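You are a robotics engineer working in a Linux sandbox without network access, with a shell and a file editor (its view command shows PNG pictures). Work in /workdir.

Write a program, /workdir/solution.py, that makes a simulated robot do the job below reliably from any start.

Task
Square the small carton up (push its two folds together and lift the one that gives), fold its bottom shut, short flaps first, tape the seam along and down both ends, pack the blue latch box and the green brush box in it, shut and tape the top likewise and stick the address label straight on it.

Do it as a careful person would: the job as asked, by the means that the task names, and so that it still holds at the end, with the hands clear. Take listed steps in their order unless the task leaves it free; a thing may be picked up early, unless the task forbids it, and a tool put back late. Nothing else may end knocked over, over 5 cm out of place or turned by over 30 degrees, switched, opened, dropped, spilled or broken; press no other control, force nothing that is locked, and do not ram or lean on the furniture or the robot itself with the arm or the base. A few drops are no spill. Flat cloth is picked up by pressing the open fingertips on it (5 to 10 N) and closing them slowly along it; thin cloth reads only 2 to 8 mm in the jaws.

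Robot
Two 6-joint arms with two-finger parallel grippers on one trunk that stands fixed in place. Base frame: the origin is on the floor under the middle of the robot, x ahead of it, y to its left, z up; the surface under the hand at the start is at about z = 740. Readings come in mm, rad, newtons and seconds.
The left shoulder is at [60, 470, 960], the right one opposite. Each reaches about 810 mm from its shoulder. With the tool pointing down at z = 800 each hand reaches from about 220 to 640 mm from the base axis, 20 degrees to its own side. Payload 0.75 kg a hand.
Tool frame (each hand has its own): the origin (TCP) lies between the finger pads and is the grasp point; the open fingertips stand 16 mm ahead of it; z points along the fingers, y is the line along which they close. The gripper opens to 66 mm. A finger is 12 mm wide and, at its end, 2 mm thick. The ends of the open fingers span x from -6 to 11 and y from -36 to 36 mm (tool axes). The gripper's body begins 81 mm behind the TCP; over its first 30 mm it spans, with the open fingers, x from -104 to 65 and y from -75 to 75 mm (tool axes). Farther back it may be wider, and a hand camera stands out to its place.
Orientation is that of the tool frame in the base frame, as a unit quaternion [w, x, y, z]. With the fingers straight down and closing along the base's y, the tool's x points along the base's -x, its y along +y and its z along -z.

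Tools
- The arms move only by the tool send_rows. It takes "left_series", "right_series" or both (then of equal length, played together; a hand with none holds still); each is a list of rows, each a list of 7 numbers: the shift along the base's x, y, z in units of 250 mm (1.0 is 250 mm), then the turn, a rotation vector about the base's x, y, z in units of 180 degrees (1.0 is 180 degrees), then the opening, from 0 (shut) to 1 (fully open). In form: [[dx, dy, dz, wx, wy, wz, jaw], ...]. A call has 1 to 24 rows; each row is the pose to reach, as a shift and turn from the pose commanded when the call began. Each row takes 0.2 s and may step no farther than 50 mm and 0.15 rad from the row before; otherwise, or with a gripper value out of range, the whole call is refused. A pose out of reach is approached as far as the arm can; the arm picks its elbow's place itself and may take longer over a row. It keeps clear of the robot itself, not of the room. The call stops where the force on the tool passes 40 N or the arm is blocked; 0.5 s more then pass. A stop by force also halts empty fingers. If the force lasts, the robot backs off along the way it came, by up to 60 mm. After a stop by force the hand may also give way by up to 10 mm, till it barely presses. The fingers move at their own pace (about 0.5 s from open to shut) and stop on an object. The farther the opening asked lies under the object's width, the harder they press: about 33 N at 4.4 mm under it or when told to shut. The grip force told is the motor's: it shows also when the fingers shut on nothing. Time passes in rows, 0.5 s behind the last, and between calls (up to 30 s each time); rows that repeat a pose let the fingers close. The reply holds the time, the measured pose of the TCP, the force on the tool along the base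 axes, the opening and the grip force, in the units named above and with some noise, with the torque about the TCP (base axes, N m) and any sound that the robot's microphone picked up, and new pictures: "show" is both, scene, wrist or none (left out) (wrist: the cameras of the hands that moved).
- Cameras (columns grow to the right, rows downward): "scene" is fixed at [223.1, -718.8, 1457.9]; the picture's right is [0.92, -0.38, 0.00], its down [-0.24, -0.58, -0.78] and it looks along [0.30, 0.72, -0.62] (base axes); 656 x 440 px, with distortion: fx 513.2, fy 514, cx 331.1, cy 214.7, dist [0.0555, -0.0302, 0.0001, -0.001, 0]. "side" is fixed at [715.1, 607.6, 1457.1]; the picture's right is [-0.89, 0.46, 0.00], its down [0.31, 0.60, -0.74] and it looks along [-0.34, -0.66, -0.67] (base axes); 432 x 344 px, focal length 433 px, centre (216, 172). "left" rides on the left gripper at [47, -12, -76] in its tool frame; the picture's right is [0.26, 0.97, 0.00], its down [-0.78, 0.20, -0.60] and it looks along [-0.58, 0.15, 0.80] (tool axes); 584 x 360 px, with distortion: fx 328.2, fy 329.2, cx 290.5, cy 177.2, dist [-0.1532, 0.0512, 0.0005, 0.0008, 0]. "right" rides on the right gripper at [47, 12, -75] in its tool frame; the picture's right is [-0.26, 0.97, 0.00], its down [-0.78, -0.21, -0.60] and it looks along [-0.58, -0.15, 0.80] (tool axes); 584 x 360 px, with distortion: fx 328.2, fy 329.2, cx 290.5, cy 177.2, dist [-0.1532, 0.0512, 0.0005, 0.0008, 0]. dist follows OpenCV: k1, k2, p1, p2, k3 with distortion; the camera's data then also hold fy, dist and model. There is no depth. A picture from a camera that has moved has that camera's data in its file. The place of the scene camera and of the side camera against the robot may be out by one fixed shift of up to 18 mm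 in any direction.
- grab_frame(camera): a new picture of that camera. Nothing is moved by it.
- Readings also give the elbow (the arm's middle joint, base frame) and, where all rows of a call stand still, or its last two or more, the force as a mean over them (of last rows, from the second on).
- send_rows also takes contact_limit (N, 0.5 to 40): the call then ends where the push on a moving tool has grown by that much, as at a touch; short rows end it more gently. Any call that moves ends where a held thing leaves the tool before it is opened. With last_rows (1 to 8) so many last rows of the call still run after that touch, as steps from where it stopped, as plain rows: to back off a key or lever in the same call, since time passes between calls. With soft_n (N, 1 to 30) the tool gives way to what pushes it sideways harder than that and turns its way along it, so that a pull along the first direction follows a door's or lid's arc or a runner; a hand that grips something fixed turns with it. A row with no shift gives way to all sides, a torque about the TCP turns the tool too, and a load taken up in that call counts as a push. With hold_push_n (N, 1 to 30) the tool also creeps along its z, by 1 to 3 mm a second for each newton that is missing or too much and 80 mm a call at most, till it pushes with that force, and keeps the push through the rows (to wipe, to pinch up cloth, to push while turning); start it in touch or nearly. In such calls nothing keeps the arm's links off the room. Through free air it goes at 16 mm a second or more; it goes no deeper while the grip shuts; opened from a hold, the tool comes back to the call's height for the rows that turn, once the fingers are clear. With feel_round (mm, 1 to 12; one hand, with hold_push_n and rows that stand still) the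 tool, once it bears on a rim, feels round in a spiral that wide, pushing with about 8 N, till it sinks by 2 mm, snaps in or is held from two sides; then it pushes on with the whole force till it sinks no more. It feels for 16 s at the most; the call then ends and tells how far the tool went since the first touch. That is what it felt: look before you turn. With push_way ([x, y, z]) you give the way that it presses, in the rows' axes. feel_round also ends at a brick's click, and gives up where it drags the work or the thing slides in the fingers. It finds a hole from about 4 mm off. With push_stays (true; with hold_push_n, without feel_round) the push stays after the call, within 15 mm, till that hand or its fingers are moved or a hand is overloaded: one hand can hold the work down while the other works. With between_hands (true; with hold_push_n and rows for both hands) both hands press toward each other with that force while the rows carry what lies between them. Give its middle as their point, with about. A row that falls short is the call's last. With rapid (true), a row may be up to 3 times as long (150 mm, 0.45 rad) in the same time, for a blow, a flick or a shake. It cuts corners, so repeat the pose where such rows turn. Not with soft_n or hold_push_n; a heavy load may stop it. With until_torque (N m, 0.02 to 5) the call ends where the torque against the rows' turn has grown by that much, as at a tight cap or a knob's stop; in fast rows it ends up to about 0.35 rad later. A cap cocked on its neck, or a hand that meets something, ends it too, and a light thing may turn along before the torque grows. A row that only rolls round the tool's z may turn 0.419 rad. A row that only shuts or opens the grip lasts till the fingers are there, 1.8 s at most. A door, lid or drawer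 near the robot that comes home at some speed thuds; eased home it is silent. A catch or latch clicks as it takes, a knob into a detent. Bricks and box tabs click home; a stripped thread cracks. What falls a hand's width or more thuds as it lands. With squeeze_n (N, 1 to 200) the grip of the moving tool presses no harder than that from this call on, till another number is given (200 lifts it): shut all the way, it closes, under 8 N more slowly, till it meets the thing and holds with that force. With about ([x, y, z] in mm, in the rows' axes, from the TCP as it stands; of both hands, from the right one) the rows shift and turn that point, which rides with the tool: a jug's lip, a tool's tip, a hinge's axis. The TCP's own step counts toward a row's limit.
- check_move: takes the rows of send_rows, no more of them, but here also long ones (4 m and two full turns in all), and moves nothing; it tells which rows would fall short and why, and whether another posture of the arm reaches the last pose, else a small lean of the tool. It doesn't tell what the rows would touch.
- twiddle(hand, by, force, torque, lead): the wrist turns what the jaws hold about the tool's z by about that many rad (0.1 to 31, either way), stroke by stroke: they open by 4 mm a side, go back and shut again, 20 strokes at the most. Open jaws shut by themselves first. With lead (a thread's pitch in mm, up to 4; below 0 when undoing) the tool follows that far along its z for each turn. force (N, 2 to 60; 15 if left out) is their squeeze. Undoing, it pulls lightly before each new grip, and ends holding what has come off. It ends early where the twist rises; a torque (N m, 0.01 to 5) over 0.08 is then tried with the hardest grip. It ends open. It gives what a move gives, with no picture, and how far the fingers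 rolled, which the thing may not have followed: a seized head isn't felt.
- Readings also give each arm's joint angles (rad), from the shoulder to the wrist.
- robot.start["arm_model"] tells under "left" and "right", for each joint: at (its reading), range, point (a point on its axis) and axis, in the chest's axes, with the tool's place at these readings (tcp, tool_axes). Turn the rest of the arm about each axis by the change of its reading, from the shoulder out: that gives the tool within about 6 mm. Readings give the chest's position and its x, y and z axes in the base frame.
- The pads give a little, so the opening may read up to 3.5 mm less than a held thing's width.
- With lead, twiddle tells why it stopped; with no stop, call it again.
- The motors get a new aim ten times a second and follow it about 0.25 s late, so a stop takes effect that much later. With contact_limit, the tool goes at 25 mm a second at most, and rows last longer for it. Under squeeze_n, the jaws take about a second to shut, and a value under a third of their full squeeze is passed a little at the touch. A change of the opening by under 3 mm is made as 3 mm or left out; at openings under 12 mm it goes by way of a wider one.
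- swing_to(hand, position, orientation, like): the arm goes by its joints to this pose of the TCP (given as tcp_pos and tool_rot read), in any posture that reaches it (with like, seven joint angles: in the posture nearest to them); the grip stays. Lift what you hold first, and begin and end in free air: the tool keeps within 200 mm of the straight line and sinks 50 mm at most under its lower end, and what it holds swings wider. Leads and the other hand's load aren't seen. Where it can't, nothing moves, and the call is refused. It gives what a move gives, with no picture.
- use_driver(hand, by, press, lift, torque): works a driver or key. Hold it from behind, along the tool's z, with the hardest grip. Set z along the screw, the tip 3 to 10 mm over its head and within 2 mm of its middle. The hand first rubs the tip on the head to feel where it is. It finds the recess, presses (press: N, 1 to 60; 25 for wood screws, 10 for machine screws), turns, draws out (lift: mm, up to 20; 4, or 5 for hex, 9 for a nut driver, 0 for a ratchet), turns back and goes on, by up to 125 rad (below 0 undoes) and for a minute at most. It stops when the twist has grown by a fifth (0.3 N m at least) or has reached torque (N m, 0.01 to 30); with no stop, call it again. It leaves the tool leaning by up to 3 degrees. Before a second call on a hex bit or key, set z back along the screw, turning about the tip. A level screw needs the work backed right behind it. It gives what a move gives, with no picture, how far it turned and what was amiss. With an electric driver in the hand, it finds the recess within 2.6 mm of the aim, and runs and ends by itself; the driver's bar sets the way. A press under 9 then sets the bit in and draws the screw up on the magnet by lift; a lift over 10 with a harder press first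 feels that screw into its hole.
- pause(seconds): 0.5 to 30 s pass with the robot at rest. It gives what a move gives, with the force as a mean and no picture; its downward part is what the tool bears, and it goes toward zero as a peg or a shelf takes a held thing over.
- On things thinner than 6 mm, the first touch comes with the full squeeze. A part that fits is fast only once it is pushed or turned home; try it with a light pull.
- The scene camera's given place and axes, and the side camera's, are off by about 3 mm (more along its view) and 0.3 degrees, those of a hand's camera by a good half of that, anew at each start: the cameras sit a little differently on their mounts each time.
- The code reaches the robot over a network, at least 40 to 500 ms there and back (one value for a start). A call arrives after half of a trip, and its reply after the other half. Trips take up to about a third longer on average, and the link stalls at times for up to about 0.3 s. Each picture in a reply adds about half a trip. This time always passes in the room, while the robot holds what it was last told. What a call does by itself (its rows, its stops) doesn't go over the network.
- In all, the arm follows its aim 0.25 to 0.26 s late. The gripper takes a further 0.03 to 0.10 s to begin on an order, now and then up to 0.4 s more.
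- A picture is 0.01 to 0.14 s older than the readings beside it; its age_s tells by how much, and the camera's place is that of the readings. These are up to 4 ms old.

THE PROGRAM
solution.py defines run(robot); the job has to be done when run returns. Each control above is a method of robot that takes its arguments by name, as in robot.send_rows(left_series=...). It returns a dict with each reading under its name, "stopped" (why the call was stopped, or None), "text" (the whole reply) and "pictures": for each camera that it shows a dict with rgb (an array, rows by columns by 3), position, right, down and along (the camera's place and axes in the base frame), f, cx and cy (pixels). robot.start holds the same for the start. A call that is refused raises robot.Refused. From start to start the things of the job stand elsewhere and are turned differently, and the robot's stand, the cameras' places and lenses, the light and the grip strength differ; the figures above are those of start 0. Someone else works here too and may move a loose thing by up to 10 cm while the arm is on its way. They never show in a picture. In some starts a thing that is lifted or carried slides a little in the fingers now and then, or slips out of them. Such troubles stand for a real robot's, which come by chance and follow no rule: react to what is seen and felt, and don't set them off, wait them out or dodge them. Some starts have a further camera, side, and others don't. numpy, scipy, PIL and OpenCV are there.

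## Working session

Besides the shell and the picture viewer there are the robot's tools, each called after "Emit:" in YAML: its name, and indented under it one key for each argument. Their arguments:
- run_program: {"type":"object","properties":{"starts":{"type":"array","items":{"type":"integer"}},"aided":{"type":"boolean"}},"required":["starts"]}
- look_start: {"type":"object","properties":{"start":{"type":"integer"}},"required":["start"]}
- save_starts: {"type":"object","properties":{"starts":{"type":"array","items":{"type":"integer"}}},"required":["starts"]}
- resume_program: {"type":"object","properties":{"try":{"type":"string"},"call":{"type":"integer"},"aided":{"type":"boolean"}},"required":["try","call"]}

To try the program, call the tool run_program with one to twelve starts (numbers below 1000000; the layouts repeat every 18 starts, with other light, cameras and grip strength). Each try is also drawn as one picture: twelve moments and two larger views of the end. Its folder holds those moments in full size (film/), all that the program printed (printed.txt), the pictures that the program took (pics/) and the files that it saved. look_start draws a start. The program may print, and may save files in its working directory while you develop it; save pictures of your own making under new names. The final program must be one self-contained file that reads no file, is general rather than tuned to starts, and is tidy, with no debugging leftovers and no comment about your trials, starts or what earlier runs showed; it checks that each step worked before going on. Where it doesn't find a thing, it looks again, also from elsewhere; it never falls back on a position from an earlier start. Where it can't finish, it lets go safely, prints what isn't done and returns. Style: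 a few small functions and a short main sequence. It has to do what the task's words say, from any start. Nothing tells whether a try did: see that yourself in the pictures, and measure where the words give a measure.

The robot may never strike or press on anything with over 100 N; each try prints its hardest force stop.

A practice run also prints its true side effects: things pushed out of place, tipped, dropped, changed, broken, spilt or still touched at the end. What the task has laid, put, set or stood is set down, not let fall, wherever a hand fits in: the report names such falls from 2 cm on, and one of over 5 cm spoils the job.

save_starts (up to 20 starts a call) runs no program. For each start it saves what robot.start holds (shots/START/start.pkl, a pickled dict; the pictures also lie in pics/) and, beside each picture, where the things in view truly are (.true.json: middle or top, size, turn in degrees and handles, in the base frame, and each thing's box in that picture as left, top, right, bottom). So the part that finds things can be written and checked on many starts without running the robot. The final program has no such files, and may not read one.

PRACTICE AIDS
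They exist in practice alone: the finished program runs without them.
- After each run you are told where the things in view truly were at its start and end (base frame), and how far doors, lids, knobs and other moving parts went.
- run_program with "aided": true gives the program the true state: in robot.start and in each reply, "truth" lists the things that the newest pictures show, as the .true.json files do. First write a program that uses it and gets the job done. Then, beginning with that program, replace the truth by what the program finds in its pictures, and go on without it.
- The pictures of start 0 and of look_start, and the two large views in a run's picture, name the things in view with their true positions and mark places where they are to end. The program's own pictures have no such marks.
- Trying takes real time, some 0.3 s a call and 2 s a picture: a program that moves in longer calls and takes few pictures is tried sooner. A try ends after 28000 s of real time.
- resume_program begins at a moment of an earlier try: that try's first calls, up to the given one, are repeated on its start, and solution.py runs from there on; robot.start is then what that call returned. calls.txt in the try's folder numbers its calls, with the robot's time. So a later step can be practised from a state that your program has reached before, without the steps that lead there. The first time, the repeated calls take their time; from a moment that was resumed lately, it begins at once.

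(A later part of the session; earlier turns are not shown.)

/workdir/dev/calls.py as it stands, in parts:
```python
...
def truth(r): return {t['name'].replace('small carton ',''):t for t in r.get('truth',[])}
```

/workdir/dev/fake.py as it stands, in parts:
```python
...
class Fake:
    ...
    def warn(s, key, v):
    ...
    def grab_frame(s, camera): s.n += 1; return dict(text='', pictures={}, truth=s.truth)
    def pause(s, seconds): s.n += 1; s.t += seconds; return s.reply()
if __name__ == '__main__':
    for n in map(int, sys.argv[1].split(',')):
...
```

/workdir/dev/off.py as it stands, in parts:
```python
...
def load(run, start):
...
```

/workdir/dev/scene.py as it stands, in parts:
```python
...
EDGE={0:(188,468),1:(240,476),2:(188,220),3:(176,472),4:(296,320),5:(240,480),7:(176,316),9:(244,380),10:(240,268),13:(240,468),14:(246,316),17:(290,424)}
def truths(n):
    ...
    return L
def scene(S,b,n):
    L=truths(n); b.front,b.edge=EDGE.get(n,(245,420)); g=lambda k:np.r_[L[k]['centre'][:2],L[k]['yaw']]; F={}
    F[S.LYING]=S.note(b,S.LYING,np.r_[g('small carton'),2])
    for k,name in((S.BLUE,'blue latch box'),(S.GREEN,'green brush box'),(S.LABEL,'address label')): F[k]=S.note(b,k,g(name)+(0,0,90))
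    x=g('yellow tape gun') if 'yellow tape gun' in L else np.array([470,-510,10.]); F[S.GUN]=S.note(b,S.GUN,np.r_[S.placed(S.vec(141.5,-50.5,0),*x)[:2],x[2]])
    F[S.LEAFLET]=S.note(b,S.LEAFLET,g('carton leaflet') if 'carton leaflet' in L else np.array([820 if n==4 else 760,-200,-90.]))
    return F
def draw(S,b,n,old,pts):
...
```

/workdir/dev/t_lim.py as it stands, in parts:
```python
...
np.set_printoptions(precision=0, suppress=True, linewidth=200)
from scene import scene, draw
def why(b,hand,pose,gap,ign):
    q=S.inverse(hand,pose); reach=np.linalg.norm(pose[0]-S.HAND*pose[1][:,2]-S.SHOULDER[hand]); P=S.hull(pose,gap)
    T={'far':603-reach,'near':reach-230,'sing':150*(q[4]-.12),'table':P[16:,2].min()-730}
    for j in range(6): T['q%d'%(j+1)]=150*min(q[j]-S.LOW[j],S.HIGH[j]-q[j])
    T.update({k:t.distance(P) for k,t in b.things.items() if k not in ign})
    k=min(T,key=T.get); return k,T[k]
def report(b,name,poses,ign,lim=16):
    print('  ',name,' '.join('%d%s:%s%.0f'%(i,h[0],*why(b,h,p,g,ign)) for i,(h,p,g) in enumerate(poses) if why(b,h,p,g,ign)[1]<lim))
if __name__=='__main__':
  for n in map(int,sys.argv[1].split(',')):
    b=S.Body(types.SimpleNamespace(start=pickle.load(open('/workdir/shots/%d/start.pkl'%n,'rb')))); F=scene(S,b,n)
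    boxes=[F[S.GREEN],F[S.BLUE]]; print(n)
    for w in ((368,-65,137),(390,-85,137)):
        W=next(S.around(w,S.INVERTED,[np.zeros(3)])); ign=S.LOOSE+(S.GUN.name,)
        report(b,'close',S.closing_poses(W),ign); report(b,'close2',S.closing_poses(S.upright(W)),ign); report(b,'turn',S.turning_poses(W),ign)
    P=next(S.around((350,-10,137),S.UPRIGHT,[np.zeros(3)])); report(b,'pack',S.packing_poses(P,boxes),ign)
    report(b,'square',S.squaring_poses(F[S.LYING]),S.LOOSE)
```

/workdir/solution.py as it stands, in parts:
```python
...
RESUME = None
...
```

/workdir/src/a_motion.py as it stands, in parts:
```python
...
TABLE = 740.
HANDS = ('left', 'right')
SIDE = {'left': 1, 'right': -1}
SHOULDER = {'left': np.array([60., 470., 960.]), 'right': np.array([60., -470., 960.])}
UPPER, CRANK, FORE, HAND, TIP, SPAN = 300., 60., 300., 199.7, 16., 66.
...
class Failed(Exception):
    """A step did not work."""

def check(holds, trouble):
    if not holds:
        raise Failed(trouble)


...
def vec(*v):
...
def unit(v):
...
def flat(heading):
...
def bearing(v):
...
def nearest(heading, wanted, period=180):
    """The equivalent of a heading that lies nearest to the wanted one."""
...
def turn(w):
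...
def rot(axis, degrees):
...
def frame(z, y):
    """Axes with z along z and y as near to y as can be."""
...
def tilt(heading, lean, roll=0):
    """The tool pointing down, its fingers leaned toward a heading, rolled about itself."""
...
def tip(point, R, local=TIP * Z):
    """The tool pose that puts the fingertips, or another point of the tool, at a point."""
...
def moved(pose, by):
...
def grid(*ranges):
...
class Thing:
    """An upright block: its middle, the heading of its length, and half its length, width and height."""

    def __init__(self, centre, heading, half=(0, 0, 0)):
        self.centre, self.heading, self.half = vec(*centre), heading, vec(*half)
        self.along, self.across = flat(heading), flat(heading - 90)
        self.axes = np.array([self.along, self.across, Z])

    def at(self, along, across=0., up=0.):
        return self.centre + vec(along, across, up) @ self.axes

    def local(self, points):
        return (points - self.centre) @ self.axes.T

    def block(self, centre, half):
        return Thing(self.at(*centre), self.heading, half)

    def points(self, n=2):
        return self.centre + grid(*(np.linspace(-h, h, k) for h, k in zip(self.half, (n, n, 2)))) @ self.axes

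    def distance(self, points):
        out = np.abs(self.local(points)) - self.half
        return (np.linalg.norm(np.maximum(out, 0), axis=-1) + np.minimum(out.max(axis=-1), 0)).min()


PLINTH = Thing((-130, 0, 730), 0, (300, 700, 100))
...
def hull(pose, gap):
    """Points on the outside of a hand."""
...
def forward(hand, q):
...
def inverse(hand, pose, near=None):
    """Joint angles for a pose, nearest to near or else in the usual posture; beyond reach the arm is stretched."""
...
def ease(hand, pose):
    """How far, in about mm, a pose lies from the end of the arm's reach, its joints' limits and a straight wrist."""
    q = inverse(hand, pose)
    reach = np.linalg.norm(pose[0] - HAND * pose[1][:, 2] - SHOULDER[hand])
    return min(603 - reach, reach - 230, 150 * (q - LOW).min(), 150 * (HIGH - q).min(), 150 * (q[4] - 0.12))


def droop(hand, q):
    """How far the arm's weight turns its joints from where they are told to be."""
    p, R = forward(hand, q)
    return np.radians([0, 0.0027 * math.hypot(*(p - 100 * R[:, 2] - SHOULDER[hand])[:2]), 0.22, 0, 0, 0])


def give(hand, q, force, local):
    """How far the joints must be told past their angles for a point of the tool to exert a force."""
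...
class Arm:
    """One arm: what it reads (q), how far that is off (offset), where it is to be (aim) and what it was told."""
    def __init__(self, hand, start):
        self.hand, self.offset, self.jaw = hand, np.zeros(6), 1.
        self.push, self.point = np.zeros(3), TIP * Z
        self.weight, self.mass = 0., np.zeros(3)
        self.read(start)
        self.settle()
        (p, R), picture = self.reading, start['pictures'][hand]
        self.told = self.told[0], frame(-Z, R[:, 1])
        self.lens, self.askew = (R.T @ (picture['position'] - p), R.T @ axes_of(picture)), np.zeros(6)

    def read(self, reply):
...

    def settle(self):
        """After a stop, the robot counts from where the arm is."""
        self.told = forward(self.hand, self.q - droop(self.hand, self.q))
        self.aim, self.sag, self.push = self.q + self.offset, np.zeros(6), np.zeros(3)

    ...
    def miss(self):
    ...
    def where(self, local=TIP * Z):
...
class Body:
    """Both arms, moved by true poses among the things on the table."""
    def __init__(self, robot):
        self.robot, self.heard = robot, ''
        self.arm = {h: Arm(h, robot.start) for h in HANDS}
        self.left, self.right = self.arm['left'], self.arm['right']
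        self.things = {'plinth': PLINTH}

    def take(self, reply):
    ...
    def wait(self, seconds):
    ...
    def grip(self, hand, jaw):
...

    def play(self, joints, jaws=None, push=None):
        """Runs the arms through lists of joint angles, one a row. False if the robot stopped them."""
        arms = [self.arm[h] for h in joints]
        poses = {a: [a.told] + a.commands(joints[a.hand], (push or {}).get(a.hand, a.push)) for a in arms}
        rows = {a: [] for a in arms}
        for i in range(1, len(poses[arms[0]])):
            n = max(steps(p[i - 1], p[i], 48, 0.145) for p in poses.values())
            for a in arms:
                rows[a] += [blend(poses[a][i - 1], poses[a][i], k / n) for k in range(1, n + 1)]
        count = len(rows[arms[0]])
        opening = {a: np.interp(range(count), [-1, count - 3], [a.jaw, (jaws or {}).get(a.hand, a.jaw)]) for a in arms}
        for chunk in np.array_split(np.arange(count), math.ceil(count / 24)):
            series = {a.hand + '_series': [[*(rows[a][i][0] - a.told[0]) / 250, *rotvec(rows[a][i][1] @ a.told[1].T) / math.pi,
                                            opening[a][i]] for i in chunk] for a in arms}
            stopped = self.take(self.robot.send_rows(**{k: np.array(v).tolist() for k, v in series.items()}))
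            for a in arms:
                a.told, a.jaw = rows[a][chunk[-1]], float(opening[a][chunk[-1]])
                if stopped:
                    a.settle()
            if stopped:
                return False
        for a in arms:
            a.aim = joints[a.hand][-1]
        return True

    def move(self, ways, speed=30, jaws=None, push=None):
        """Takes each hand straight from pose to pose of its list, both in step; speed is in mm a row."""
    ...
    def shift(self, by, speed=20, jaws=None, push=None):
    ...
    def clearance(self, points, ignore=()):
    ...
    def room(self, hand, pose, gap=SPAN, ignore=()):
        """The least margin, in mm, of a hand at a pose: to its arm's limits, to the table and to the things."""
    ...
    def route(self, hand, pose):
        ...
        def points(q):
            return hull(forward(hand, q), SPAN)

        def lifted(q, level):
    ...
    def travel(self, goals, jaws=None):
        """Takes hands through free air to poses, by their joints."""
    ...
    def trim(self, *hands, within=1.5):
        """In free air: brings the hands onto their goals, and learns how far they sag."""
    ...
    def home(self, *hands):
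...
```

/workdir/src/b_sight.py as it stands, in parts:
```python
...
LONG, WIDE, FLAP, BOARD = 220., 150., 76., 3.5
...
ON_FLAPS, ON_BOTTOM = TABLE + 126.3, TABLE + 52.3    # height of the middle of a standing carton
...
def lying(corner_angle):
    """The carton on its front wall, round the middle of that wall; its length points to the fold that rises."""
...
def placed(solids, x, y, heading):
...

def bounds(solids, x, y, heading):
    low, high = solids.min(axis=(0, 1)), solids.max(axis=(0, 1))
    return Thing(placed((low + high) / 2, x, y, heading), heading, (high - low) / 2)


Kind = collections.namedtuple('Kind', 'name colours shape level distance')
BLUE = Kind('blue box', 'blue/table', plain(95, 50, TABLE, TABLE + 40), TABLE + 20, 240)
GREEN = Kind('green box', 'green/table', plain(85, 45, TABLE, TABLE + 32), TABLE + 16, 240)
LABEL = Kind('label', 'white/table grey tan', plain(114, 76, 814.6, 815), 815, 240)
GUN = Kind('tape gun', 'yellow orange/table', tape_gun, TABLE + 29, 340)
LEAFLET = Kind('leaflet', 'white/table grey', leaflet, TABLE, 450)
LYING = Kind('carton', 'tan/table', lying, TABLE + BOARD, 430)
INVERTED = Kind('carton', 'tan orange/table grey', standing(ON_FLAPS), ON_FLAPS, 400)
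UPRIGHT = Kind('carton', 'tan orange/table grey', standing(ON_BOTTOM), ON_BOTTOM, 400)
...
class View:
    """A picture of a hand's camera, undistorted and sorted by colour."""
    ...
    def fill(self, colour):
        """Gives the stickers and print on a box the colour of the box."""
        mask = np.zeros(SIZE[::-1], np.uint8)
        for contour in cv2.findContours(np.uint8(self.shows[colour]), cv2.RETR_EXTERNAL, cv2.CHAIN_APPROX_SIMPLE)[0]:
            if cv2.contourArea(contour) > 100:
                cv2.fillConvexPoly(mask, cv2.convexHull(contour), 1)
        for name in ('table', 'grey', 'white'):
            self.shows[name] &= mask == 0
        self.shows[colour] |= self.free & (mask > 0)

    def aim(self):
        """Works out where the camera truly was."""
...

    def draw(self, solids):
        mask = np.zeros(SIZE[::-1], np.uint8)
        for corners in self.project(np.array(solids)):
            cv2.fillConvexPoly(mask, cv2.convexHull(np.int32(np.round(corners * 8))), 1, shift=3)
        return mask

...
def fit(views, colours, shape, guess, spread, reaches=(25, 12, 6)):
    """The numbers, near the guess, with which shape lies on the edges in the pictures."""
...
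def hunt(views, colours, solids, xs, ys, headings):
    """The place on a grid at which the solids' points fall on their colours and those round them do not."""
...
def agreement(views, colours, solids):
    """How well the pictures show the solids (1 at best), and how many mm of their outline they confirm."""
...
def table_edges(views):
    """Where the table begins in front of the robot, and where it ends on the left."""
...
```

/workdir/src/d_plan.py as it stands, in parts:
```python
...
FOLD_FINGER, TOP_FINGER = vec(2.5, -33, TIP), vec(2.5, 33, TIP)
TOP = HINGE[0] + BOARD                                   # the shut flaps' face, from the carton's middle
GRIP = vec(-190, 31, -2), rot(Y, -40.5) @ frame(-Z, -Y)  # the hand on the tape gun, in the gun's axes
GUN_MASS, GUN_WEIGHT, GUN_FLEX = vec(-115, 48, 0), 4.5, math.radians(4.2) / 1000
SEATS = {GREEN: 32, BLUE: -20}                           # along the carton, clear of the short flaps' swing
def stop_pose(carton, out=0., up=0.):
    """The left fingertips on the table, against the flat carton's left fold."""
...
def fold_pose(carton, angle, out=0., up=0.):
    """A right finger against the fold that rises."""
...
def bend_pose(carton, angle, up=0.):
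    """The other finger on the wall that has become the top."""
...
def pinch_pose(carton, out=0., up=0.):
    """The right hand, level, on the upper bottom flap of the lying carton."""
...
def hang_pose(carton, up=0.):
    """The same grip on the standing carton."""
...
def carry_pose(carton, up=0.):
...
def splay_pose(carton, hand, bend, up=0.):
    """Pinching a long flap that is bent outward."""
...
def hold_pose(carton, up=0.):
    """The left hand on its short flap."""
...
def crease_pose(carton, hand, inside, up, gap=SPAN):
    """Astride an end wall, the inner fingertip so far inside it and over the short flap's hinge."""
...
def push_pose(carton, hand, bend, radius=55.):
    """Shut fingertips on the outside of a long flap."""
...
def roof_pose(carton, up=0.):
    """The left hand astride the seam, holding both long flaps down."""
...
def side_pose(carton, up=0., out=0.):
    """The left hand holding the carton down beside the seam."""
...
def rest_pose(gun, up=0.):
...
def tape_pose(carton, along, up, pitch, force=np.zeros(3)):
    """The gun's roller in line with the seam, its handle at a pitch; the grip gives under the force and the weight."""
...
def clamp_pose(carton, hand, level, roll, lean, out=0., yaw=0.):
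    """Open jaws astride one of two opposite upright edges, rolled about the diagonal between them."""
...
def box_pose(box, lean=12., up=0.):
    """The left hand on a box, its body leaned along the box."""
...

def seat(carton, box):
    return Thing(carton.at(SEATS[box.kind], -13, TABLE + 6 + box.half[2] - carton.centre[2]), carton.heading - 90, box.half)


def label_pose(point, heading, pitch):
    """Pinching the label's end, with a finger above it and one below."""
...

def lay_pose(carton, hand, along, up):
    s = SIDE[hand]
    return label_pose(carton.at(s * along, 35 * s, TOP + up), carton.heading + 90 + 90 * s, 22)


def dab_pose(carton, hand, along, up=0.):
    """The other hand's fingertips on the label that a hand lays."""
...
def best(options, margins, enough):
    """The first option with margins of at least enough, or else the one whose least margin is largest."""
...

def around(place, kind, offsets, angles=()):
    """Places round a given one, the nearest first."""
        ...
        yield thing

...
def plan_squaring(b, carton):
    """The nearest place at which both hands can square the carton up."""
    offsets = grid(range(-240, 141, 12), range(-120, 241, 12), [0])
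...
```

```bash
cd /workdir && for r in 019 028 030 031 035 040 041 042; do echo "## $r"; cut -c1-170 runs/${r}_start13/log.txt | head -24; done 2>/dev/null | cut -c1-150 | grep -v "^==" | head -130
```

```text
## 019
#31 start 62s L(386 250 955) e(6 0 5) F(1 0 0) g0 R(459 -132 938) e(2 2 -13) F(8 9 2) g66 w87 b[0 0 0 0] t[? 0 0 0] c(449 -75 818) h90 e1z0.02 e2z1.00
#32 up 66s L(386 250 955) e(6 0 6) F(2 -1 0) g0 R(311 -189 1012) e(2 5 4) F(2 4 2) g66 w87 b[0 0 0 0] t[? 0 0 0] c(449 -75 818) h90 e1z0.02 e2z1.00 e3
#36 before 76s L(386 250 956) e(6 0 6) F(0 -1 0) g0 R(310 -81 895) e(0 0 0) F(-1 -4 1) g66 w87 b[0 0 0 0] t[? 0 0 0] c(449 -75 818) h90 e1z0.02 e2z1.0
[ 84.5  38.5 110.9 -92.8  86.5  61.3]
#39 in 81s L(386 250 956) e(6 0 6) F(0 0 -1) g0 R(421 -80 892) e(0 0 -3) F(-1 -3 0) g66 w86 b[0 0 0 0] t[1 0 0 0] c(460 -75 818) h90 e1z0.02 e2z1.00 e
#40 grip 83s L(386 250 956) e(6 0 6) F(1 0 0) g0 R(421 -80 893) e(0 0 -2) F(-1 -2 1) g2 w86 b[0 0 0 0] t[1 0 0 0] c(461 -75 818) h90 e1z0.02 e2z1.00 e
#41 lift 85s L(386 250 956) e(6 0 6) F(0 -1 0) g0 R(422 -80 934) e(1 0 -10) F(1 2 -4) g2 w86 b[0 0 0 0] t[1 0 0 0] c(460 -76 859) h89 e1z0.00 e2z1.00 
#42 pitched 89s L(386 250 956) e(6 0 6) F(1 -1 0) g0 R(379 -160 980) e(0 1 -4) F(-5 -5 -4) g2 w85 b[0 0 0 0] t[1 0 0 0] c(300 -153 947) h87 e1z-0.04 e
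#48 yawed 100s L(386 250 956) e(6 0 6) F(1 0 0) g0 R(381 -164 923) e(0 0 -1) F(2 2 -2) g2 w85 b[0 0 0 0] t[1 0 0 0] c(405 -91 885) h-16 e1z-0.01 e2z0.
[43.3 18.5 87.6  2.  73.1 59.6]
#49 down 102s L(386 250 956) e(6 0 6) F(0 -1 0) g0 R(380 -164 902) e(-1 1 6) F(2 4 2) g2 w86 b[0 0 0 0] t[1 0 0 0] c(405 -91 866) h-16 e1z0.00 e2z-0.0
#52 open 105s L(386 250 956) e(6 0 6) F(1 0 0) g0 R(380 -164 902) e(0 0 6) F(-2 0 0) g39 w86 b[0 0 0 0] t[1 ? 0 0] c(405 -91 866) h-16 e1z0.00 e2z-0.0
#53 out 108s L(386 250 956) e(6 0 6) F(1 0 0) g0 R(382 -163 1016) e(2 1 0) F(0 -2 -3) g39 w86 b[0 0 0 0] t[1 ? 0 0] c(405 -91 866) h-16 e1z0.00 e2z-0.
## 028
#53 over 113s L(417 -34 960) e(1 0 -1) F(4 -6 2) g58 R(370 -197 961) e(0 -1 0) F(-1 0 -2) g59 w85 b[0 0 0 0] t[1 0 0 0] c(393 -115 866) h-40 e1z0.00 e
#54 pinch 115s L(417 -34 960) e(0 1 0) F(2 -3 1) g2 R(370 -197 961) e(0 0 0) F(0 1 -1) g2 w86 b[0 0 0 0] t[1 0 0 0] c(393 -115 866) h-41 e1z0.00 e2z0.
#55 carried 118s L(394 16 961) e(1 0 0) F(-2 2 -2) g2 R(346 -147 961) e(0 -1 0) F(-1 -1 -2) g2 w87 b[0 0 0 0] t[1 0 3 0] c(370 -66 866) h-42 e1z0.00 e
#56 bent 123s L(423 49 928) e(2 2 1) F(2 0 1) g2 R(320 -176 929) e(1 1 2) F(0 2 0) g2 w86 b[0 0 -73 -74] t[1 0 3 -2] c(372 -64 866) h-41 e1z0.00 e2z0.
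#60 splayed 131s L(417 44 1047) e(1 2 1) F(2 -1 1) g33 R(324 -174 1045) e(0 -2 -1) F(-1 -2 -2) g33 w86 b[0 0 -39 -40] t[1 0 1 -1] c(370 -63 866) h-42 
#63 held 139s L(285 10 955) e(1 2 0) F(-1 2 0) g2 R(497 -172 959) e(1 -1 -4) F(-1 0 -2) g66 w85 b[0 -4 -39 -40] t[1 0 1 -1] c(377 -58 866) h-37 e1z0.0
#64 down 144s R(452 -131 875) e(0 2 4) F(5 4 4) g66 w87 b[128 -4 -39 -40] t[1 0 2 -1] c(379 -57 866) h-37 e1z-0.00 e2z-0.00 e3z-1.00
  #65 STOP stopped in row 5 (right hand): the held thing left the tool; the commanded pose is now the measured one
#66 squeezed 149s R(452 -130 876) e(0 0 0) F(1 0 1) g24 w86 b[148 -4 -39 -40] t[1 0 2 -1] c(379 -58 867) h-37 e1z0.01 e2z0.00 e3z-1.00
#70 down 159s L(292 2 875) e(5 0 5) F(3 -4 4) g66 w87 b[148 136 -39 -40] t[1 0 1 0] c(381 -62 867) h-37 e1z0.01 e2z-0.00 e3z-1.00
  #71 STOP stopped in row 7 (left hand): the held thing left the tool; the commanded pose is now the measured one
#72 squeezed 164s L(291 3 876) e(0 0 0) F(0 -2 1) g15 w86 b[148 162 -39 -40] t[1 0 1 0] c(377 -57 867) h-37 e1z-0.01 e2z-0.00 e3z-1.00
#75 creased 170s L(271 15 1015) e(1 -3 11) F(2 -5 1) g60 R(470 -144 1017) e(0 4 13) F(2 1 0) g60 w87 b[99 100 -39 -40] t[1 0 1 0] c(374 -57 866) h-37 
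#78 ready 181s L(457 32 952) e(2 -2 11) F(-1 0 -2) g0 R(285 -162 950) e(0 2 10) F(-1 1 0) g0 w87 b[96 97 -36 -39] t[1 0 1 1] c(372 -60 866) h-37 e1z0.
#79 half 185s L(402 -32 970) e(7 2 11) F(-2 5 -1) g0 R(344 -94 970) e(-1 2 11) F(-1 -3 0) g0 w92 b[90 94 31 38] t[1 0 1 1] c(367 -65 866) h-43 e1z0.00
#81 shut 190s L(385 -52 934) e(-1 -6 21) F(0 -3 5) g0 R(356 -80 931) e(3 4 18) F(0 1 2) g0 w92 b[90 94 76 79] t[1 0 1 1] c(367 -65 866) h-44 e1z-0.00 
#83 let go 194s L(410 -22 1046) e(2 -2 10) F(0 0 -1) g0 R(332 -108 1047) e(1 2 11) F(-2 -1 -1) g0 w92 b[90 94 42 44] t[1 0 1 1] c(368 -65 866) h-44 e1
## 030
#89 grip 207s R(423 -502 753) e(0 0 -1) F(2 -1 1) g21 
   gun off [0.3 1.6 0.5] skew -0.0 gamma +0.6 T[ -8. 296. -21.]
#90 lift 209s R(423 -501 814) e(0 1 0) F(0 1 -4) g21 
   gun off [ 0.5  2.1 -0.8] skew +0.1 gamma +0.6 T[-162.  404.  -61.]
#91 pitched 214s R(411 -504 1031) e(-1 1 0) F(-3 0 -7) g21 
   gun off [-1.5  2.3 -1.5] skew -0.6 gamma +0.2 T[-100.  -52.  -57.]
#95 upright 227s R(519 -190 1071) e(0 -1 -1) F(2 1 -5) g21 
   gun off [ 2.2 -4.5  1.3] skew +6.5 gamma +0.5 T[ 50.  21. -63.]
#103 roof 247s L(360 -58 920) e(-1 0 -1) F(-1 -1 16) g33 w91 b[92 94 90 90] t[1 ? 0 3] c(366 -67 866) h-43 e1z0.00 e2z0.00 e3z-1.00
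#106 wall 253s L(360 -58 920) e(-1 0 -1) F(0 -1 16) g33 R(481 -153 1050) e(1 -1 1) F(3 -1 -6) g21 w91 b[92 94 90 90] t[1 ? 0 3] c(366 -66 866) h-43 e1
   gun off [ 3.2 -4.2  1.5] skew +6.1 gamma -0.5 T[100. 100. 566.]
#108 up 257s L(360 -58 920) e(-1 0 -1) F(0 -1 15) g33 R(488 -160 1093) e(0 -1 -1) F(2 -3 -6) g21 w91 b[92 94 90 90] t[1 ? 0 3] c(366 -66 866) h-43 e1z
   gun off [ 3.1 -5.7  1.1] skew +6.3 gamma -1.0 T[ 87. 122. 580.]
#110 corner 260s L(360 -58 920) e(-1 0 -1) F(1 -2 15) g33 R(487 -160 1110) e(1 -3 -1) F(3 -2 1) g21 w91 b[92 94 90 90] t[1 ? 0 3] c(366 -66 866) h-43 
   gun off [ 3.5 -6.1  2.2] skew +6.9 gamma -1.6 T[ -28. -189.  598.]
#111 on top 263s L(360 -57 920) e(-1 1 -1) F(0 -2 14) g33 R(468 -145 1114) e(8 -12 6) F(6 -6 7) g23 w91 b[92 94 90 90] t[1 ? 0 3] c(366 -66 866) h-43 
   gun off [  4.2 -10.3   1.1] skew +6.5 gamma -7.2 T[ -98. -145. 1317.]
   names ['blue latch box', 'green brush box', 'address label', 'label feeder', 'yellow tape gun', 'carton leaflet']
## 031
  #107 heard: rip
#107 wall 255s R(529 -203 1022) e(0 0 -1) F(9 -2 -3) g22 
   gun off [ 0.3 -8.5 -6.3] skew -2.7 gamma -3.6 T[-132. -180. 1010.] w91 b[93 94 90 90] t[? 0 0 2] c(367 -65 866) h-43 e1z-0.00 e2z-0.00 e3z-1.00
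#110 up1 259s R(528 -202 1040) e(0 2 -4) F(3 -3 -6) g22 
   gun off [ 0.4 -9.7 -6.1] skew -2.4 gamma -4.8 T[ 23. 165. 985.] w91 b[93 94 90 90] t[1 ? 0 2] c(367 -66 866) h-43 e1z0.00 e2z0.00 e3z-1.00
  #111 heard: rip
#111 up2 262s R(528 -202 1066) e(-1 2 -4) F(4 -3 -6) g22 
   gun off [  1.2 -10.4  -6.5] skew -2.2 gamma -5.1 T[  81.  227. 1028.] w91 b[93 94 90 90] t[1 ? 0 2] c(367 -66 866) h-43 e1z0.00 e2z0.00 e3z-1.00
#113 over 268s R(484 -156 1107) e(0 4 -3) F(5 1 -1) g21 
   gun off [ 1.8 -6.4 -4.8] skew -1.8 gamma -1.3 T[ -95. -165. -135.] w91 b[93 94 90 90] t[1 ? 0 2] c(367 -65 866) h-43 e1z0.00 e2z0.00 e3z-1.00
  #114 heard: rip
#114 press 270s R(474 -153 1104) e(-3 1 -2) F(0 -2 4) g21 
   gun off [ 2.  -5.1 -3.4] skew -1.3 gamma +0.1 T[  54.  293. -371.] w91 b[93 94 90 90] t[1 ? 0 2] c(367 -65 866) h-43 e1z0.00 e2z0.00 e3z-1.00
  #117 heard: rip
#117 on top 274s R(452 -131 1101) e(-4 2 -3) F(1 0 4) g21 
   gun off [ 2.  -4.2 -3.5] skew -1.2 gamma +0.7 T[  -2.   86. -317.] w91 b[93 94 90 90] t[1 ? 0 2] c(367 -65 866) h-43 e1z0.00 e2z0.00 e3z-1.00
   names ['blue latch box', 'green brush box', 'address label', 'label feeder', 'yellow tape gun', 'carton leaflet']
## 035
#131 light roller [100.1  -3.1   6.2] true [92.4 -2.1 10.7] [-1.1  8.2  0.8] 4.1 T[ -26. -242.  160.]
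#132 feel roller [105.3  -3.4   9.3] true [99.5 -1.9 10.7] [-2.1  9.1  1.2] 3.6 T[  22. -254.  329.]
  #133 heard: rip
#133 feel roller [111.2  -1.7  10.5] true [107.5   1.6   9.7] [-1.1 10.6  2.1] 3.0 T[  10. -298.  398.]
#134 feel roller [129.5  -4.8  -3. ] true [123.3  -2.3  -2. ] [  0.7 -11.9  -6.6] 1.0 T[ -16.  235. -288.]
  #135 heard: rip
#135 corner roller [130.4  -5.2 -35.2] true [124.   -1.9 -34.8] [-5.4 11.  -2.1] 0.7 T[  43. -278. -640.]
#136 wall roller [122.7  -5.3 -31.4] true [123.3  -1.  -37.2] [-6.5 13.6 -2.7]  T[   49.  -200. -1132.]
  #137 heard: rip
#137 down roller [122.8  -6.1 -53. ] true [123.   -2.3 -58.9] [-3.2 -8.5 -5.4]  T[ -100.   246. -1188.]
#139 cut45 roller [113.2  -5.2 -54.2] true [122.6  -2.9 -65.9] [-1.5  6.1 -5.5] 6.0 T[  47.   74. -421.]
  #140 heard: snap
#140 cut52 roller [114.3  -4.9 -50.4] true [123.6  -1.6 -60.6] [-1.4  6.7 -3. ] 5.4 T[  -8.  112. -384.]
#142 back roller [130.   -4.9 -63.8] true [142.1  -4.  -74.4] [-0.5  1.4 -3.9] 5.8 T[  16. -112. -273.]
#143 away roller [152.4  -4.1 -61.7] true [166.1   0.3 -72.6] [ 0.4 -3.  -5. ] 6.0 T[ -30.   36. -253.]
## 040
#165 ready 391s L(342 82 843) e(0 0 -1) F(1 0 -2) g65 R(397 -212 843) e(1 0 -1) F(-2 0 2) g65 w91 b[92 94 90 90] t[1 0 1 1] c(369 -65 866) h-43 e1z0.0
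#166 clamped 394s L(344 39 849) e(1 0 5) F(-8 20 5) g66 R(404 -174 845) e(8 -5 1) F(3 -17 0) g66 w91 b[92 94 90 90] t[1 0 0 1] c(376 -66 866) h-40 e1z
#167 lifted 397s L(342 39 870) e(-1 0 0) F(-5 15 -1) g66 R(403 -174 870) e(7 -5 0) F(5 -13 -1) g66 w91 b[92 94 90 90] t[1 0 0 1] c(374 -66 889) h-39 e
#169 half 404s L(347 38 944) e(-1 -1 -5) F(-2 13 -6) g66 R(394 -170 962) e(4 -2 1) F(3 -14 3) g66 w91 b[92 93 90 90] t[1 0 0 1] c(352 -68 956) h-77 e1
#172 rolled 413s L(376 43 838) e(4 1 3) F(1 12 -1) g66 R(361 -171 833) e(-5 2 -2) F(-5 -12 -2) g66 w91 b[91 92 90 90] t[1 0 0 1] c(368 -62 817) h-127 
#173 down 415s L(378 44 817) e(5 1 3) F(1 12 -1) g66 R(362 -170 812) e(-4 2 -2) F(0 -11 -1) g66 w91 b[91 92 90 90] t[1 0 0 1] c(370 -62 797) h-127 e1z
#176 clear 420s L(360 99 961) e(0 -1 1) F(0 0 -1) g65 R(378 -228 959) e(0 1 -1) F(3 -1 -1) g65 w91 b[91 92 90 90] t[1 0 0 1] c(367 -63 792) h-124 e1z-
#180 pinched 431s R(303 -18 877) e(-1 1 2) F(-3 -6 0) g2 w91 b[91 92 90 90] t[1 0 0 1] c(367 -63 792) h-124 e1z0.00 e2z-0.00 e3z1.00
#182 carried 437s R(297 -66 876) e(-1 1 1) F(-1 -3 -1) g39 w91 b[91 91 90 90] t[1 0 1 1] c(351 -12 792) h-43 e1z-0.00 e2z0.00 e3z1.00
#189 over 452s L(379 67 889) e(0 0 0) F(0 0 -1) g59 R(322 -92 889) e(-1 0 0) F(1 1 -1) g60 w91 b[91 91 90 90] t[1 0 1 1] c(351 -12 792) h-43 e1z-0.00 
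#190 pinch 454s L(379 67 889) e(0 -1 0) F(2 -1 1) g2 R(323 -92 889) e(0 0 0) F(-3 -1 1) g2 w91 b[91 91 90 90] t[1 0 0 0] c(351 -12 792) h-44 e1z0.00 e
#191 bent 460s L(412 101 856) e(5 4 2) F(1 5 1) g2 R(294 -122 855) e(0 -1 1) F(-4 -7 2) g2 w91 b[90 91 90 90] t[1 0 -73 -72] c(354 -10 792) h-43 e1z-0
#195 splayed 467s L(402 93 975) e(-1 1 1) F(-2 2 -2) g33 R(300 -117 974) e(1 -1 0) F(-2 -2 -2) g33 w91 b[90 91 90 90] t[1 0 -39 -38] c(351 -12 792) h-
#202 grip 482s L(321 248 758) e(0 0 0) F(-1 1 -1) g43 
#206 over 493s L(320 1 875) e(0 0 0) F(3 -4 0) g43 
{'centre': [318.0, -1.0, 873.0], 'yaw': 136.0, 'tilt': 0, 'foot_top_z': [857.0, 889.0]}
#208 down 498s L(318 2 765) e(-1 1 0) F(1 -2 -1) g43 w91 b[90 90 90 90] t[1 0 -39 -38] c(351 -11 792) h-44 e1z0.00 e2z-0.00 e3z1.00
green brush box [ 31.6 -15.5 -31.2] 136.0 w91 b[90 90 90 90] t[1 0 -39 -38] c(351 -11 792) h-44 e1z-0.00 e2z0.00 e3z1.00
#220 grip 521s L(569 109 783) e(6 -4 17) F(-3 4 10) g0 
#225 over 534s L(356 -35 883) e(-1 0 0) F(-2 3 -3) g0 
{'centre': [552.0, 127.0, 760.0], 'yaw': -80.0, 'tilt': 0, 'foot_top_z': [740.0, 780.0]}
  #227 STOP stopped in row 3 (left hand): the force on the tool passed its limit at 43 N (the readings are from after the 
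## 041
#170 in [509.4 220.7 809.6] 46.5 [ 2.4 -1.3 -0.9] {'centre': [550.0, 220.0, 815.0], 'size': [76.0, 114.0, 0.0], 'yaw': -90.0, 'tilt': 0, 'foot_top_z':
#172 grip [509.6 218.  820.4] 6.3 [-10.6   3.8  14.8] {'centre': [554.0, 219.0, 823.0], 'size': [76.0, 114.0, 0.0], 'yaw': -88.0, 'tilt': 0, 'foot_top
#175 peel1 [520.2 220.9 855.2] 0.0 [-2.   1.3 -0.7] {'centre': [558.0, 221.0, 841.0], 'size': [76.0, 114.0, 0.0], 'yaw': -89.0, 'tilt': 26, 'foot_top_
#177 peel2 [531.  220.4 944.8] 0.0 [-0.5  0.4 -0.9] {'centre': [549.0, 221.0, 907.0], 'size': [76.0, 114.0, 0.0], 'yaw': -89.0, 'tilt': 63, 'foot_top_
#183 over [ 364.6  -12.3 1040.6] 0.0 [ 1.4 -2.9 -0.8] {'centre': [390.0, -38.0, 1015.0], 'size': [76.0, 114.0, 0.0], 'yaw': -132.0, 'tilt': 36, 'foot_
#187 50 [363.  -12.9 969.4] 0.0 [ 0.7 -2.1 -0.8] {'centre': [390.0, -40.0, 947.0], 'size': [76.0, 114.0, 0.0], 'yaw': -133.0, 'tilt': 32, 'foot_top_z'
## 042
#188 65 [25.3 35.8 65.1] 0.0 [-1.   1.2 -0.3] R [-344.9 -274.9  -53.7] (array([-11.2,  35.9,  40.5]), -132.0, 36, [929.0, 992.0])
#189 50 [24.7 33.2 49.2] 0.0 [ 2.2 -2.5  0.2] R [-344.9 -274.9  -53.7] (array([-13.3,  32.3,  26.5]), -133.0, 33, [919.0, 976.0])
#190 laid [38.  32.8  8.2] 0.0 [ 1.9 -3.8 -0.3] R [-344.9 -274.9  -53.7] (array([-6.2, 32.4,  6.5]), -133.0, 2, [918.0, 935.0])
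#196 pressed [39.2 33.9  7.2] 0.0 [-0.3 -0.4 -0.7] R [-7.7 35.1  1.9] (array([-5.5, 33.1,  5.5]), -133.0, 0, [918.0, 934.0])
#198 open [39.1 34.   8.8] 9.9 [-0.4  1.4 -0.7] R [-5.1 34.8  1.8] (array([-4.1, 33.2,  4.5]), -133.0, 0, [918.0, 931.0])
#199 out1 [49.5 32.  10.7] 9.9 [ 0.9 -0.9 -0.6] R [-2.5 34.7  1.6] (array([-1.3, 33.2,  3.5]), -132.0, 0, [918.0, 930.0])
#200 out2 [75.2 31.7 13.4] 9.9 [-1.2  0.5 -0.5] R [-2.5 34.9  1.6] (array([-0.6, 33.9, -1.5]), -132.0, 0, [918.0, 920.0])
#202 away [150.5  33.9  62.4] 9.9 [-0.2  1.3 -1.9] R [-2.4 35.   1.6] (array([-0.6, 33.9, -1.5]), -132.0, 0, [918.0, 920.0])
#203 wiped [149.7  33.5  63.1] 9.9 [-0.3  1.8 -1.9] R [-44.4  35.8   1.2] (array([-42.3,  35.3,  -1.5]), -133.0, 0, [918.0, 920.0])
#207 done [149.5  33.1  63.5] 9.9 [-0.6  0.9 -0.6] R [ -51.7 -113.2   59.6] (array([-43.7,  33.9,  -1.5]), -133.0, 0, [918.0, 920.0])
```

```bash
cd /workdir && python3 - <<'E'
import re
def sub(path, old, new, n=1):
    s = open(path).read(); assert s.count(old) >= 1, (path, old); open(path, 'w').write(s.replace(old, new) if n == 0 else s.replace(old, new, n))
A='src/a_motion.py'
sub(A,'''    """An upright block: its middle, the heading of its length, and half its length, width and height."""

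    def __init__(self, centre, heading, half=(0, 0, 0)):
        self.centre, self.heading, self.half = vec(*centre), heading, vec(*half)
        self.along, self.across = flat(heading), flat(heading - 90)
        self.axes = np.array([self.along, self.across, Z])
''','''    """An upright block: its middle, the heading of its length, and half its length, width and height."""

    def __init__(self, centre, heading, half=(0, 0, 0), kind=None, angles=()):
        self.centre, self.heading, self.half, self.kind, self.angles = vec(*centre), heading, vec(*half), kind, vec(*angles)
        self.along, self.across = flat(heading), flat(heading - 90)
        self.axes = np.array([self.along, self.across, Z])
        self.place = vec(*centre[:2], heading)

    def to(self, place):
        """The same thing at another x, y and heading."""
        return Thing((*place[:2], self.centre[2]), place[2], self.half, self.kind, self.angles)
''')
sub(A,'reach - 230','reach - 185')
sub(A,'''        self.push, self.point = np.zeros(3), TIP * Z
        self.weight, self.mass = 0., np.zeros(3)
        self.read(start)
''','''        self.drop()
        self.read(start)
''')
sub(A,'''    def settle(self):
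''','''    def drop(self):
        """The hand is empty: it pushes with its fingertips and has no load to bear or to keep clear of things."""
        self.point, self.weight, self.mass, self.load = TIP * Z, 0., np.zeros(3), np.zeros((0, 3))

    def settle(self):
''')
sub(A,"""        self.things = {'plinth': PLINTH}
""","""        self.things, self.found = {'plinth': PLINTH}, {}
""")
sub(A,'''            if stopped:
                return False
''','''            for a in arms:
                if len(a.load) and f'({a.hand} hand): the held thing left' in (stopped or ''):
                    raise Lost(f'the {a.hand} hand has lost what it held')
            if stopped:
                return False
''')
sub(A,'''def check(holds''','''class Lost(Failed):
    """A thing has slipped out of a hand."""


def check(holds''')
sub(A,'''            return hull(forward(hand, q), SPAN)
''','''            p, R = forward(hand, q)
            return np.vstack([hull((p, R), SPAN), p + self.arm[hand].load @ R.T])
''')
sub(A,'''    def play(self''','''    def take_up(self, hand, name):
        """A thing passes from among the obstacles into a hand."""
        p, R = self.arm[hand].goal
        self.arm[hand].load = (self.things.pop(name).points(3) - p) @ R

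    def release(self, hand, jaw):
        self.arm[hand].drop()
        self.grip(hand, jaw)

    def play(self''')
B='src/b_sight.py'
sub(B,'''def bounds(solids, x, y, heading):
    low, high = solids.min(axis=(0, 1)), solids.max(axis=(0, 1))
    return Thing(placed((low + high) / 2, x, y, heading), heading, (high - low) / 2)
''','''def made(kind, place, angles=()):
    """A thing of a kind at an x, y and heading; the angles are the further numbers of its shape."""
    return Thing((*place[:2], kind.level), place[2], np.ptp(kind.shape(*angles), axis=(0, 1)) / 2, kind, angles)


def solids_of(thing):
    return placed(thing.kind.shape(*thing.angles), *thing.place)


def bounds(thing):
    solids = thing.kind.shape(*thing.angles)
    return Thing(placed(solids.min(axis=(0, 1)) + thing.half, *thing.place), thing.heading, thing.half)
''')
sub(B,"'blue box', 'blue/table'","'blue box', 'blue/table tan'")
sub(B,"'green box', 'green/table'","'green box', 'green/table tan'")
sub(B,"for name in ('table', 'grey', 'white'):\n            self.shows[name] &= mask == 0","for name in ('table', 'grey', 'white', 'tan'):\n            self.shows[name] &= mask == 0")
E
cat > src/c_look.py <<'E'
# ---------------------------------------------------------------- finding things

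def look_poses(b, hand, target, distance, leans, sides):
    """Free poses from which a hand's camera has the target above and between the fingers."""
    lens, axes = b.arm[hand].lens
    sight = frame(axes @ vec(0, -0.15, 1), axes[:, 1])
    for lean, side, roll in grid(leans, sides, range(0, 360, 30)):
        ray = tilt(bearing(target - SHOULDER[hand]) + side, lean, roll)
        pose = tip(target - distance * ray[:, 2], ray @ sight.T, lens)
        if b.room(hand, pose) > 25 and inverse(hand, pose)[2] < 2.45:
            yield pose


def snap(b, hand):
    return View(b.arm[hand], b.robot.grab_frame(camera=hand)['pictures'][hand])


def look(b, hands, target, distance, lean=0, side=0):
    """Pictures of a place; a hand that cannot look as steeply as asked looks more aslant."""
    goals = {}
    for hand, more in itertools.product(hands, (0, 15, 30, 45)):
        if hand not in goals:
            poses = list(look_poses(b, hand, target, distance + more, [lean + more], [side, side - 30, side + 30]))
            if poses:
                goals[hand] = min(poses, key=lambda p: np.abs(inverse(hand, p) - b.arm[hand].aim) @ (3, 3, 3, 1, 1, 0.7))
    if goals:
        b.travel(goals, {h: 1 for h in goals})
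    return [snap(b, h) for h in goals]


def note(b, thing):
    """Enters a thing as found, and among the obstacles."""
    b.found[thing.kind.name] = thing
    if thing.kind is LEAFLET:
        b.things.update({f'leaflet {i}': thing.block((0, 22 * i, 44 + 88 * i), (210, 97 - 22 * i, 44)) for i in range(3)})
    elif thing.kind is LABEL:
        b.things.update(label=bounds(thing), feeder=thing.block((26, 0, -38), (60, 61, 38)))
    else:
        b.things[thing.kind.name] = bounds(thing)
    return thing


def match(views, guess):
    """The thing as the pictures show it near a guess, and whether they bear it out."""
    kind, n = guess.kind, len(guess.angles)
    x = fit(views, kind.colours, lambda x: placed(kind.shape(*x[3:]), *x[:3]),
            np.r_[guess.place, guess.angles], vec(15, 15, 8, 8, 15, 15, 15, 15)[:3 + n])
    thing = made(kind, x[:3], x[3:])
    inside, outline = agreement(views, kind.colours, solids_of(thing))
    return thing, inside > (0.6 if kind is LABEL else 0.85) and outline > (500 if kind.name == CARTON else 130)


def recognise(views, guess):
    """As match, but if the thing is not where it was thought to be, it is sought round that place."""
    thing, seen = match(views, guess)
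    if not seen:
        near, turns = np.arange(-150, 151, 10), np.arange(-42, 43, 7) * (2 if guess.kind in (BLUE, GREEN) else 1)
        place = hunt(views, guess.kind.colours, guess.kind.shape(*guess.angles), *map(np.add, guess.place, (near, near, turns)))
        thing, seen = match(views, guess.to(place))
    return thing, seen


def locate(b, hands, guess):
    """Looks for a thing near a guess, from elsewhere too if need be."""
    target = vec(*bounds(note(b, guess)).centre[:2], guess.centre[2])
    for farther, lean, side in ((0, 0, 0), (80, 15, 40), (140, 15, -40)):
        views = look(b, hands, target, guess.kind.distance + farther, lean + 30 * (len(hands) - 1), side)
        thing, seen = recognise(views, guess) if views else (guess, False)
        if seen:
            return note(b, thing)
    raise Failed(f'the {guess.kind.name} is not to be seen as it should be')


def approach(b, hand, thing, hover, jaw=1):
    """Brings a hand to its pose over a thing and makes sure that the thing still lies there; if not, it follows."""
    for _ in range(4):
        b.travel({hand: hover(thing)}, {hand: jaw})
        b.trim(hand)
        views = [snap(b, hand)]
        shown, seen = match(views, thing)
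        if seen and np.abs(shown.place - thing.place).max() < 6:
            return note(b, shown)
        if not seen and agreement(views, thing.kind.colours, solids_of(thing))[0] > 0.9:
            return thing
        shown, seen = recognise(views, thing)
        b.shift({hand: 60 * Z})
        thing = locate(b, [hand], shown if seen else thing)
    raise Failed(f'the {thing.kind.name} does not stay where it is seen')


def calibration_views(b, hand, carton):
    """Pictures of the flat carton from postures as unlike as can be."""
    spots = ((75, 0, 400), (75 - 150 * SIDE[hand], 90, 260), (75 - 150 * SIDE[hand], -90, 280))
    poses = [p for a, c, far in spots for p in look_poses(b, hand, carton.at(a, c), far, (0, 20, 35), (-60, 0, 60))]
    if len(poses) < 20:
        poses += look_poses(b, hand, carton.at(*spots[1][:2]), 420, (40, 50), (-60, 0, 60))
    check(poses, 'the carton lies too far off')
    joints = np.array([inverse(hand, p) for p in poses]) * (2, 2, 2, 1, 1.5, 0.7)
    picks, views = [np.linalg.norm(joints - joints.mean(axis=0), axis=1).argmin()], []
    while len(picks) < 7:
        picks.append(np.linalg.norm(joints[:, None] - joints[picks], axis=2).min(axis=1).argmax())
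    while picks:
        picks.sort(key=lambda i: -np.abs(inverse(hand, poses[i]) - b.arm[hand].aim).max())
        b.travel({hand: poses[picks.pop()]})
        views.append(snap(b, hand))
    b.home(hand)
    return views


def calibrate(b, views, guess):
    """Finds the flat carton together with how far each joint's reading and each camera's mount are off."""
    solids, arms = lying(2), list(b.arm.values())

    def shape(x):
        for arm, (offset, askew) in zip(arms, x[3:].reshape(2, 2, 6)):
            arm.aim, arm.offset, arm.askew = arm.aim + offset - arm.offset, offset, askew
        for view in views:
            view.aim()
        return placed(solids, *x[:3])

    errors = np.r_[np.radians([1, 0.6, 0.6, 2.5, 2.5, 2.5]), [1.2] * 3, np.radians([0.17] * 3)]
    x = fit(views, LYING.colours, shape, np.r_[guess, np.zeros(24)], np.r_[40, 40, 10, errors, errors], (50, 30, 15, 8, 5))
    shown = [agreement([view], LYING.colours, shape(x)) for view in views]
    good = [view.arm.hand for view, (inside, outline) in zip(views, shown) if inside > 0.95 and outline > 250]
    check(min(map(good.count, HANDS)) >= 5 and len(good) >= 0.85 * sum(outline > 250 for _, outline in shown),
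          'the flat carton is not to be seen clearly')
    return made(LYING, x, [2])


def sweep(b):
    """Pictures of the whole table, each time from a little elsewhere."""
    views, lean = [], 10 * (b.tries % 3)
    for hand, spots in (('right', ((480, -560), (420, -220))), ('left', ((450, 200), (300, 230), (380, -20)))):
        for spot in spots:
            views += look(b, [hand], vec(*spot, TABLE), 450, lean)
        b.home(hand)
    return views


def survey(b):
    """Calibrates the arms on the flat carton and finds everything on the table."""
    b.things.update(near=Thing((450, 0, 778), 0, (250, 900, 38)), far=Thing((900, 0, 870), 0, (270, 900, 140)))
    b.home(*HANDS)
    views = sweep(b)
    place = hunt(views, LYING.colours, lying(2), np.arange(220, 640, 15), np.arange(-380, 130, 15), np.arange(-139, -40, 7))
    for hand in HANDS:
        views += calibration_views(b, hand, made(LYING, place, [2]))
    note(b, calibrate(b, views, place))
    b.front, b.edge = table_edges(views)
    for kind, *ranges in ((BLUE, (200, 720), (-250, 480), (0, 180)), (GREEN, (200, 720), (-250, 480), (0, 180)),
                          (LABEL, (350, 740), (-180, 400), (-60, 61)), (GUN, (420, 880), (-880, -340), (-40, 61)),
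                          (LEAFLET, (640, 960), (-520, 100), (-120, -59))):
        thing, seen = match(views, made(kind, hunt(views, kind.colours, kind.shape(), *(np.arange(*r, 12) for r in ranges))))
        note(b, thing if seen or kind is LEAFLET else locate(b, ['right' if kind is GUN else 'left'], thing))
    del b.things['near'], b.things['far']
E
python3 - <<'E'
def sub(path, old, new):
    s = open(path).read(); assert s.count(old) == 1, (path, old); open(path, 'w').write(s.replace(old, new))
B='/workdir/src/b_sight.py'
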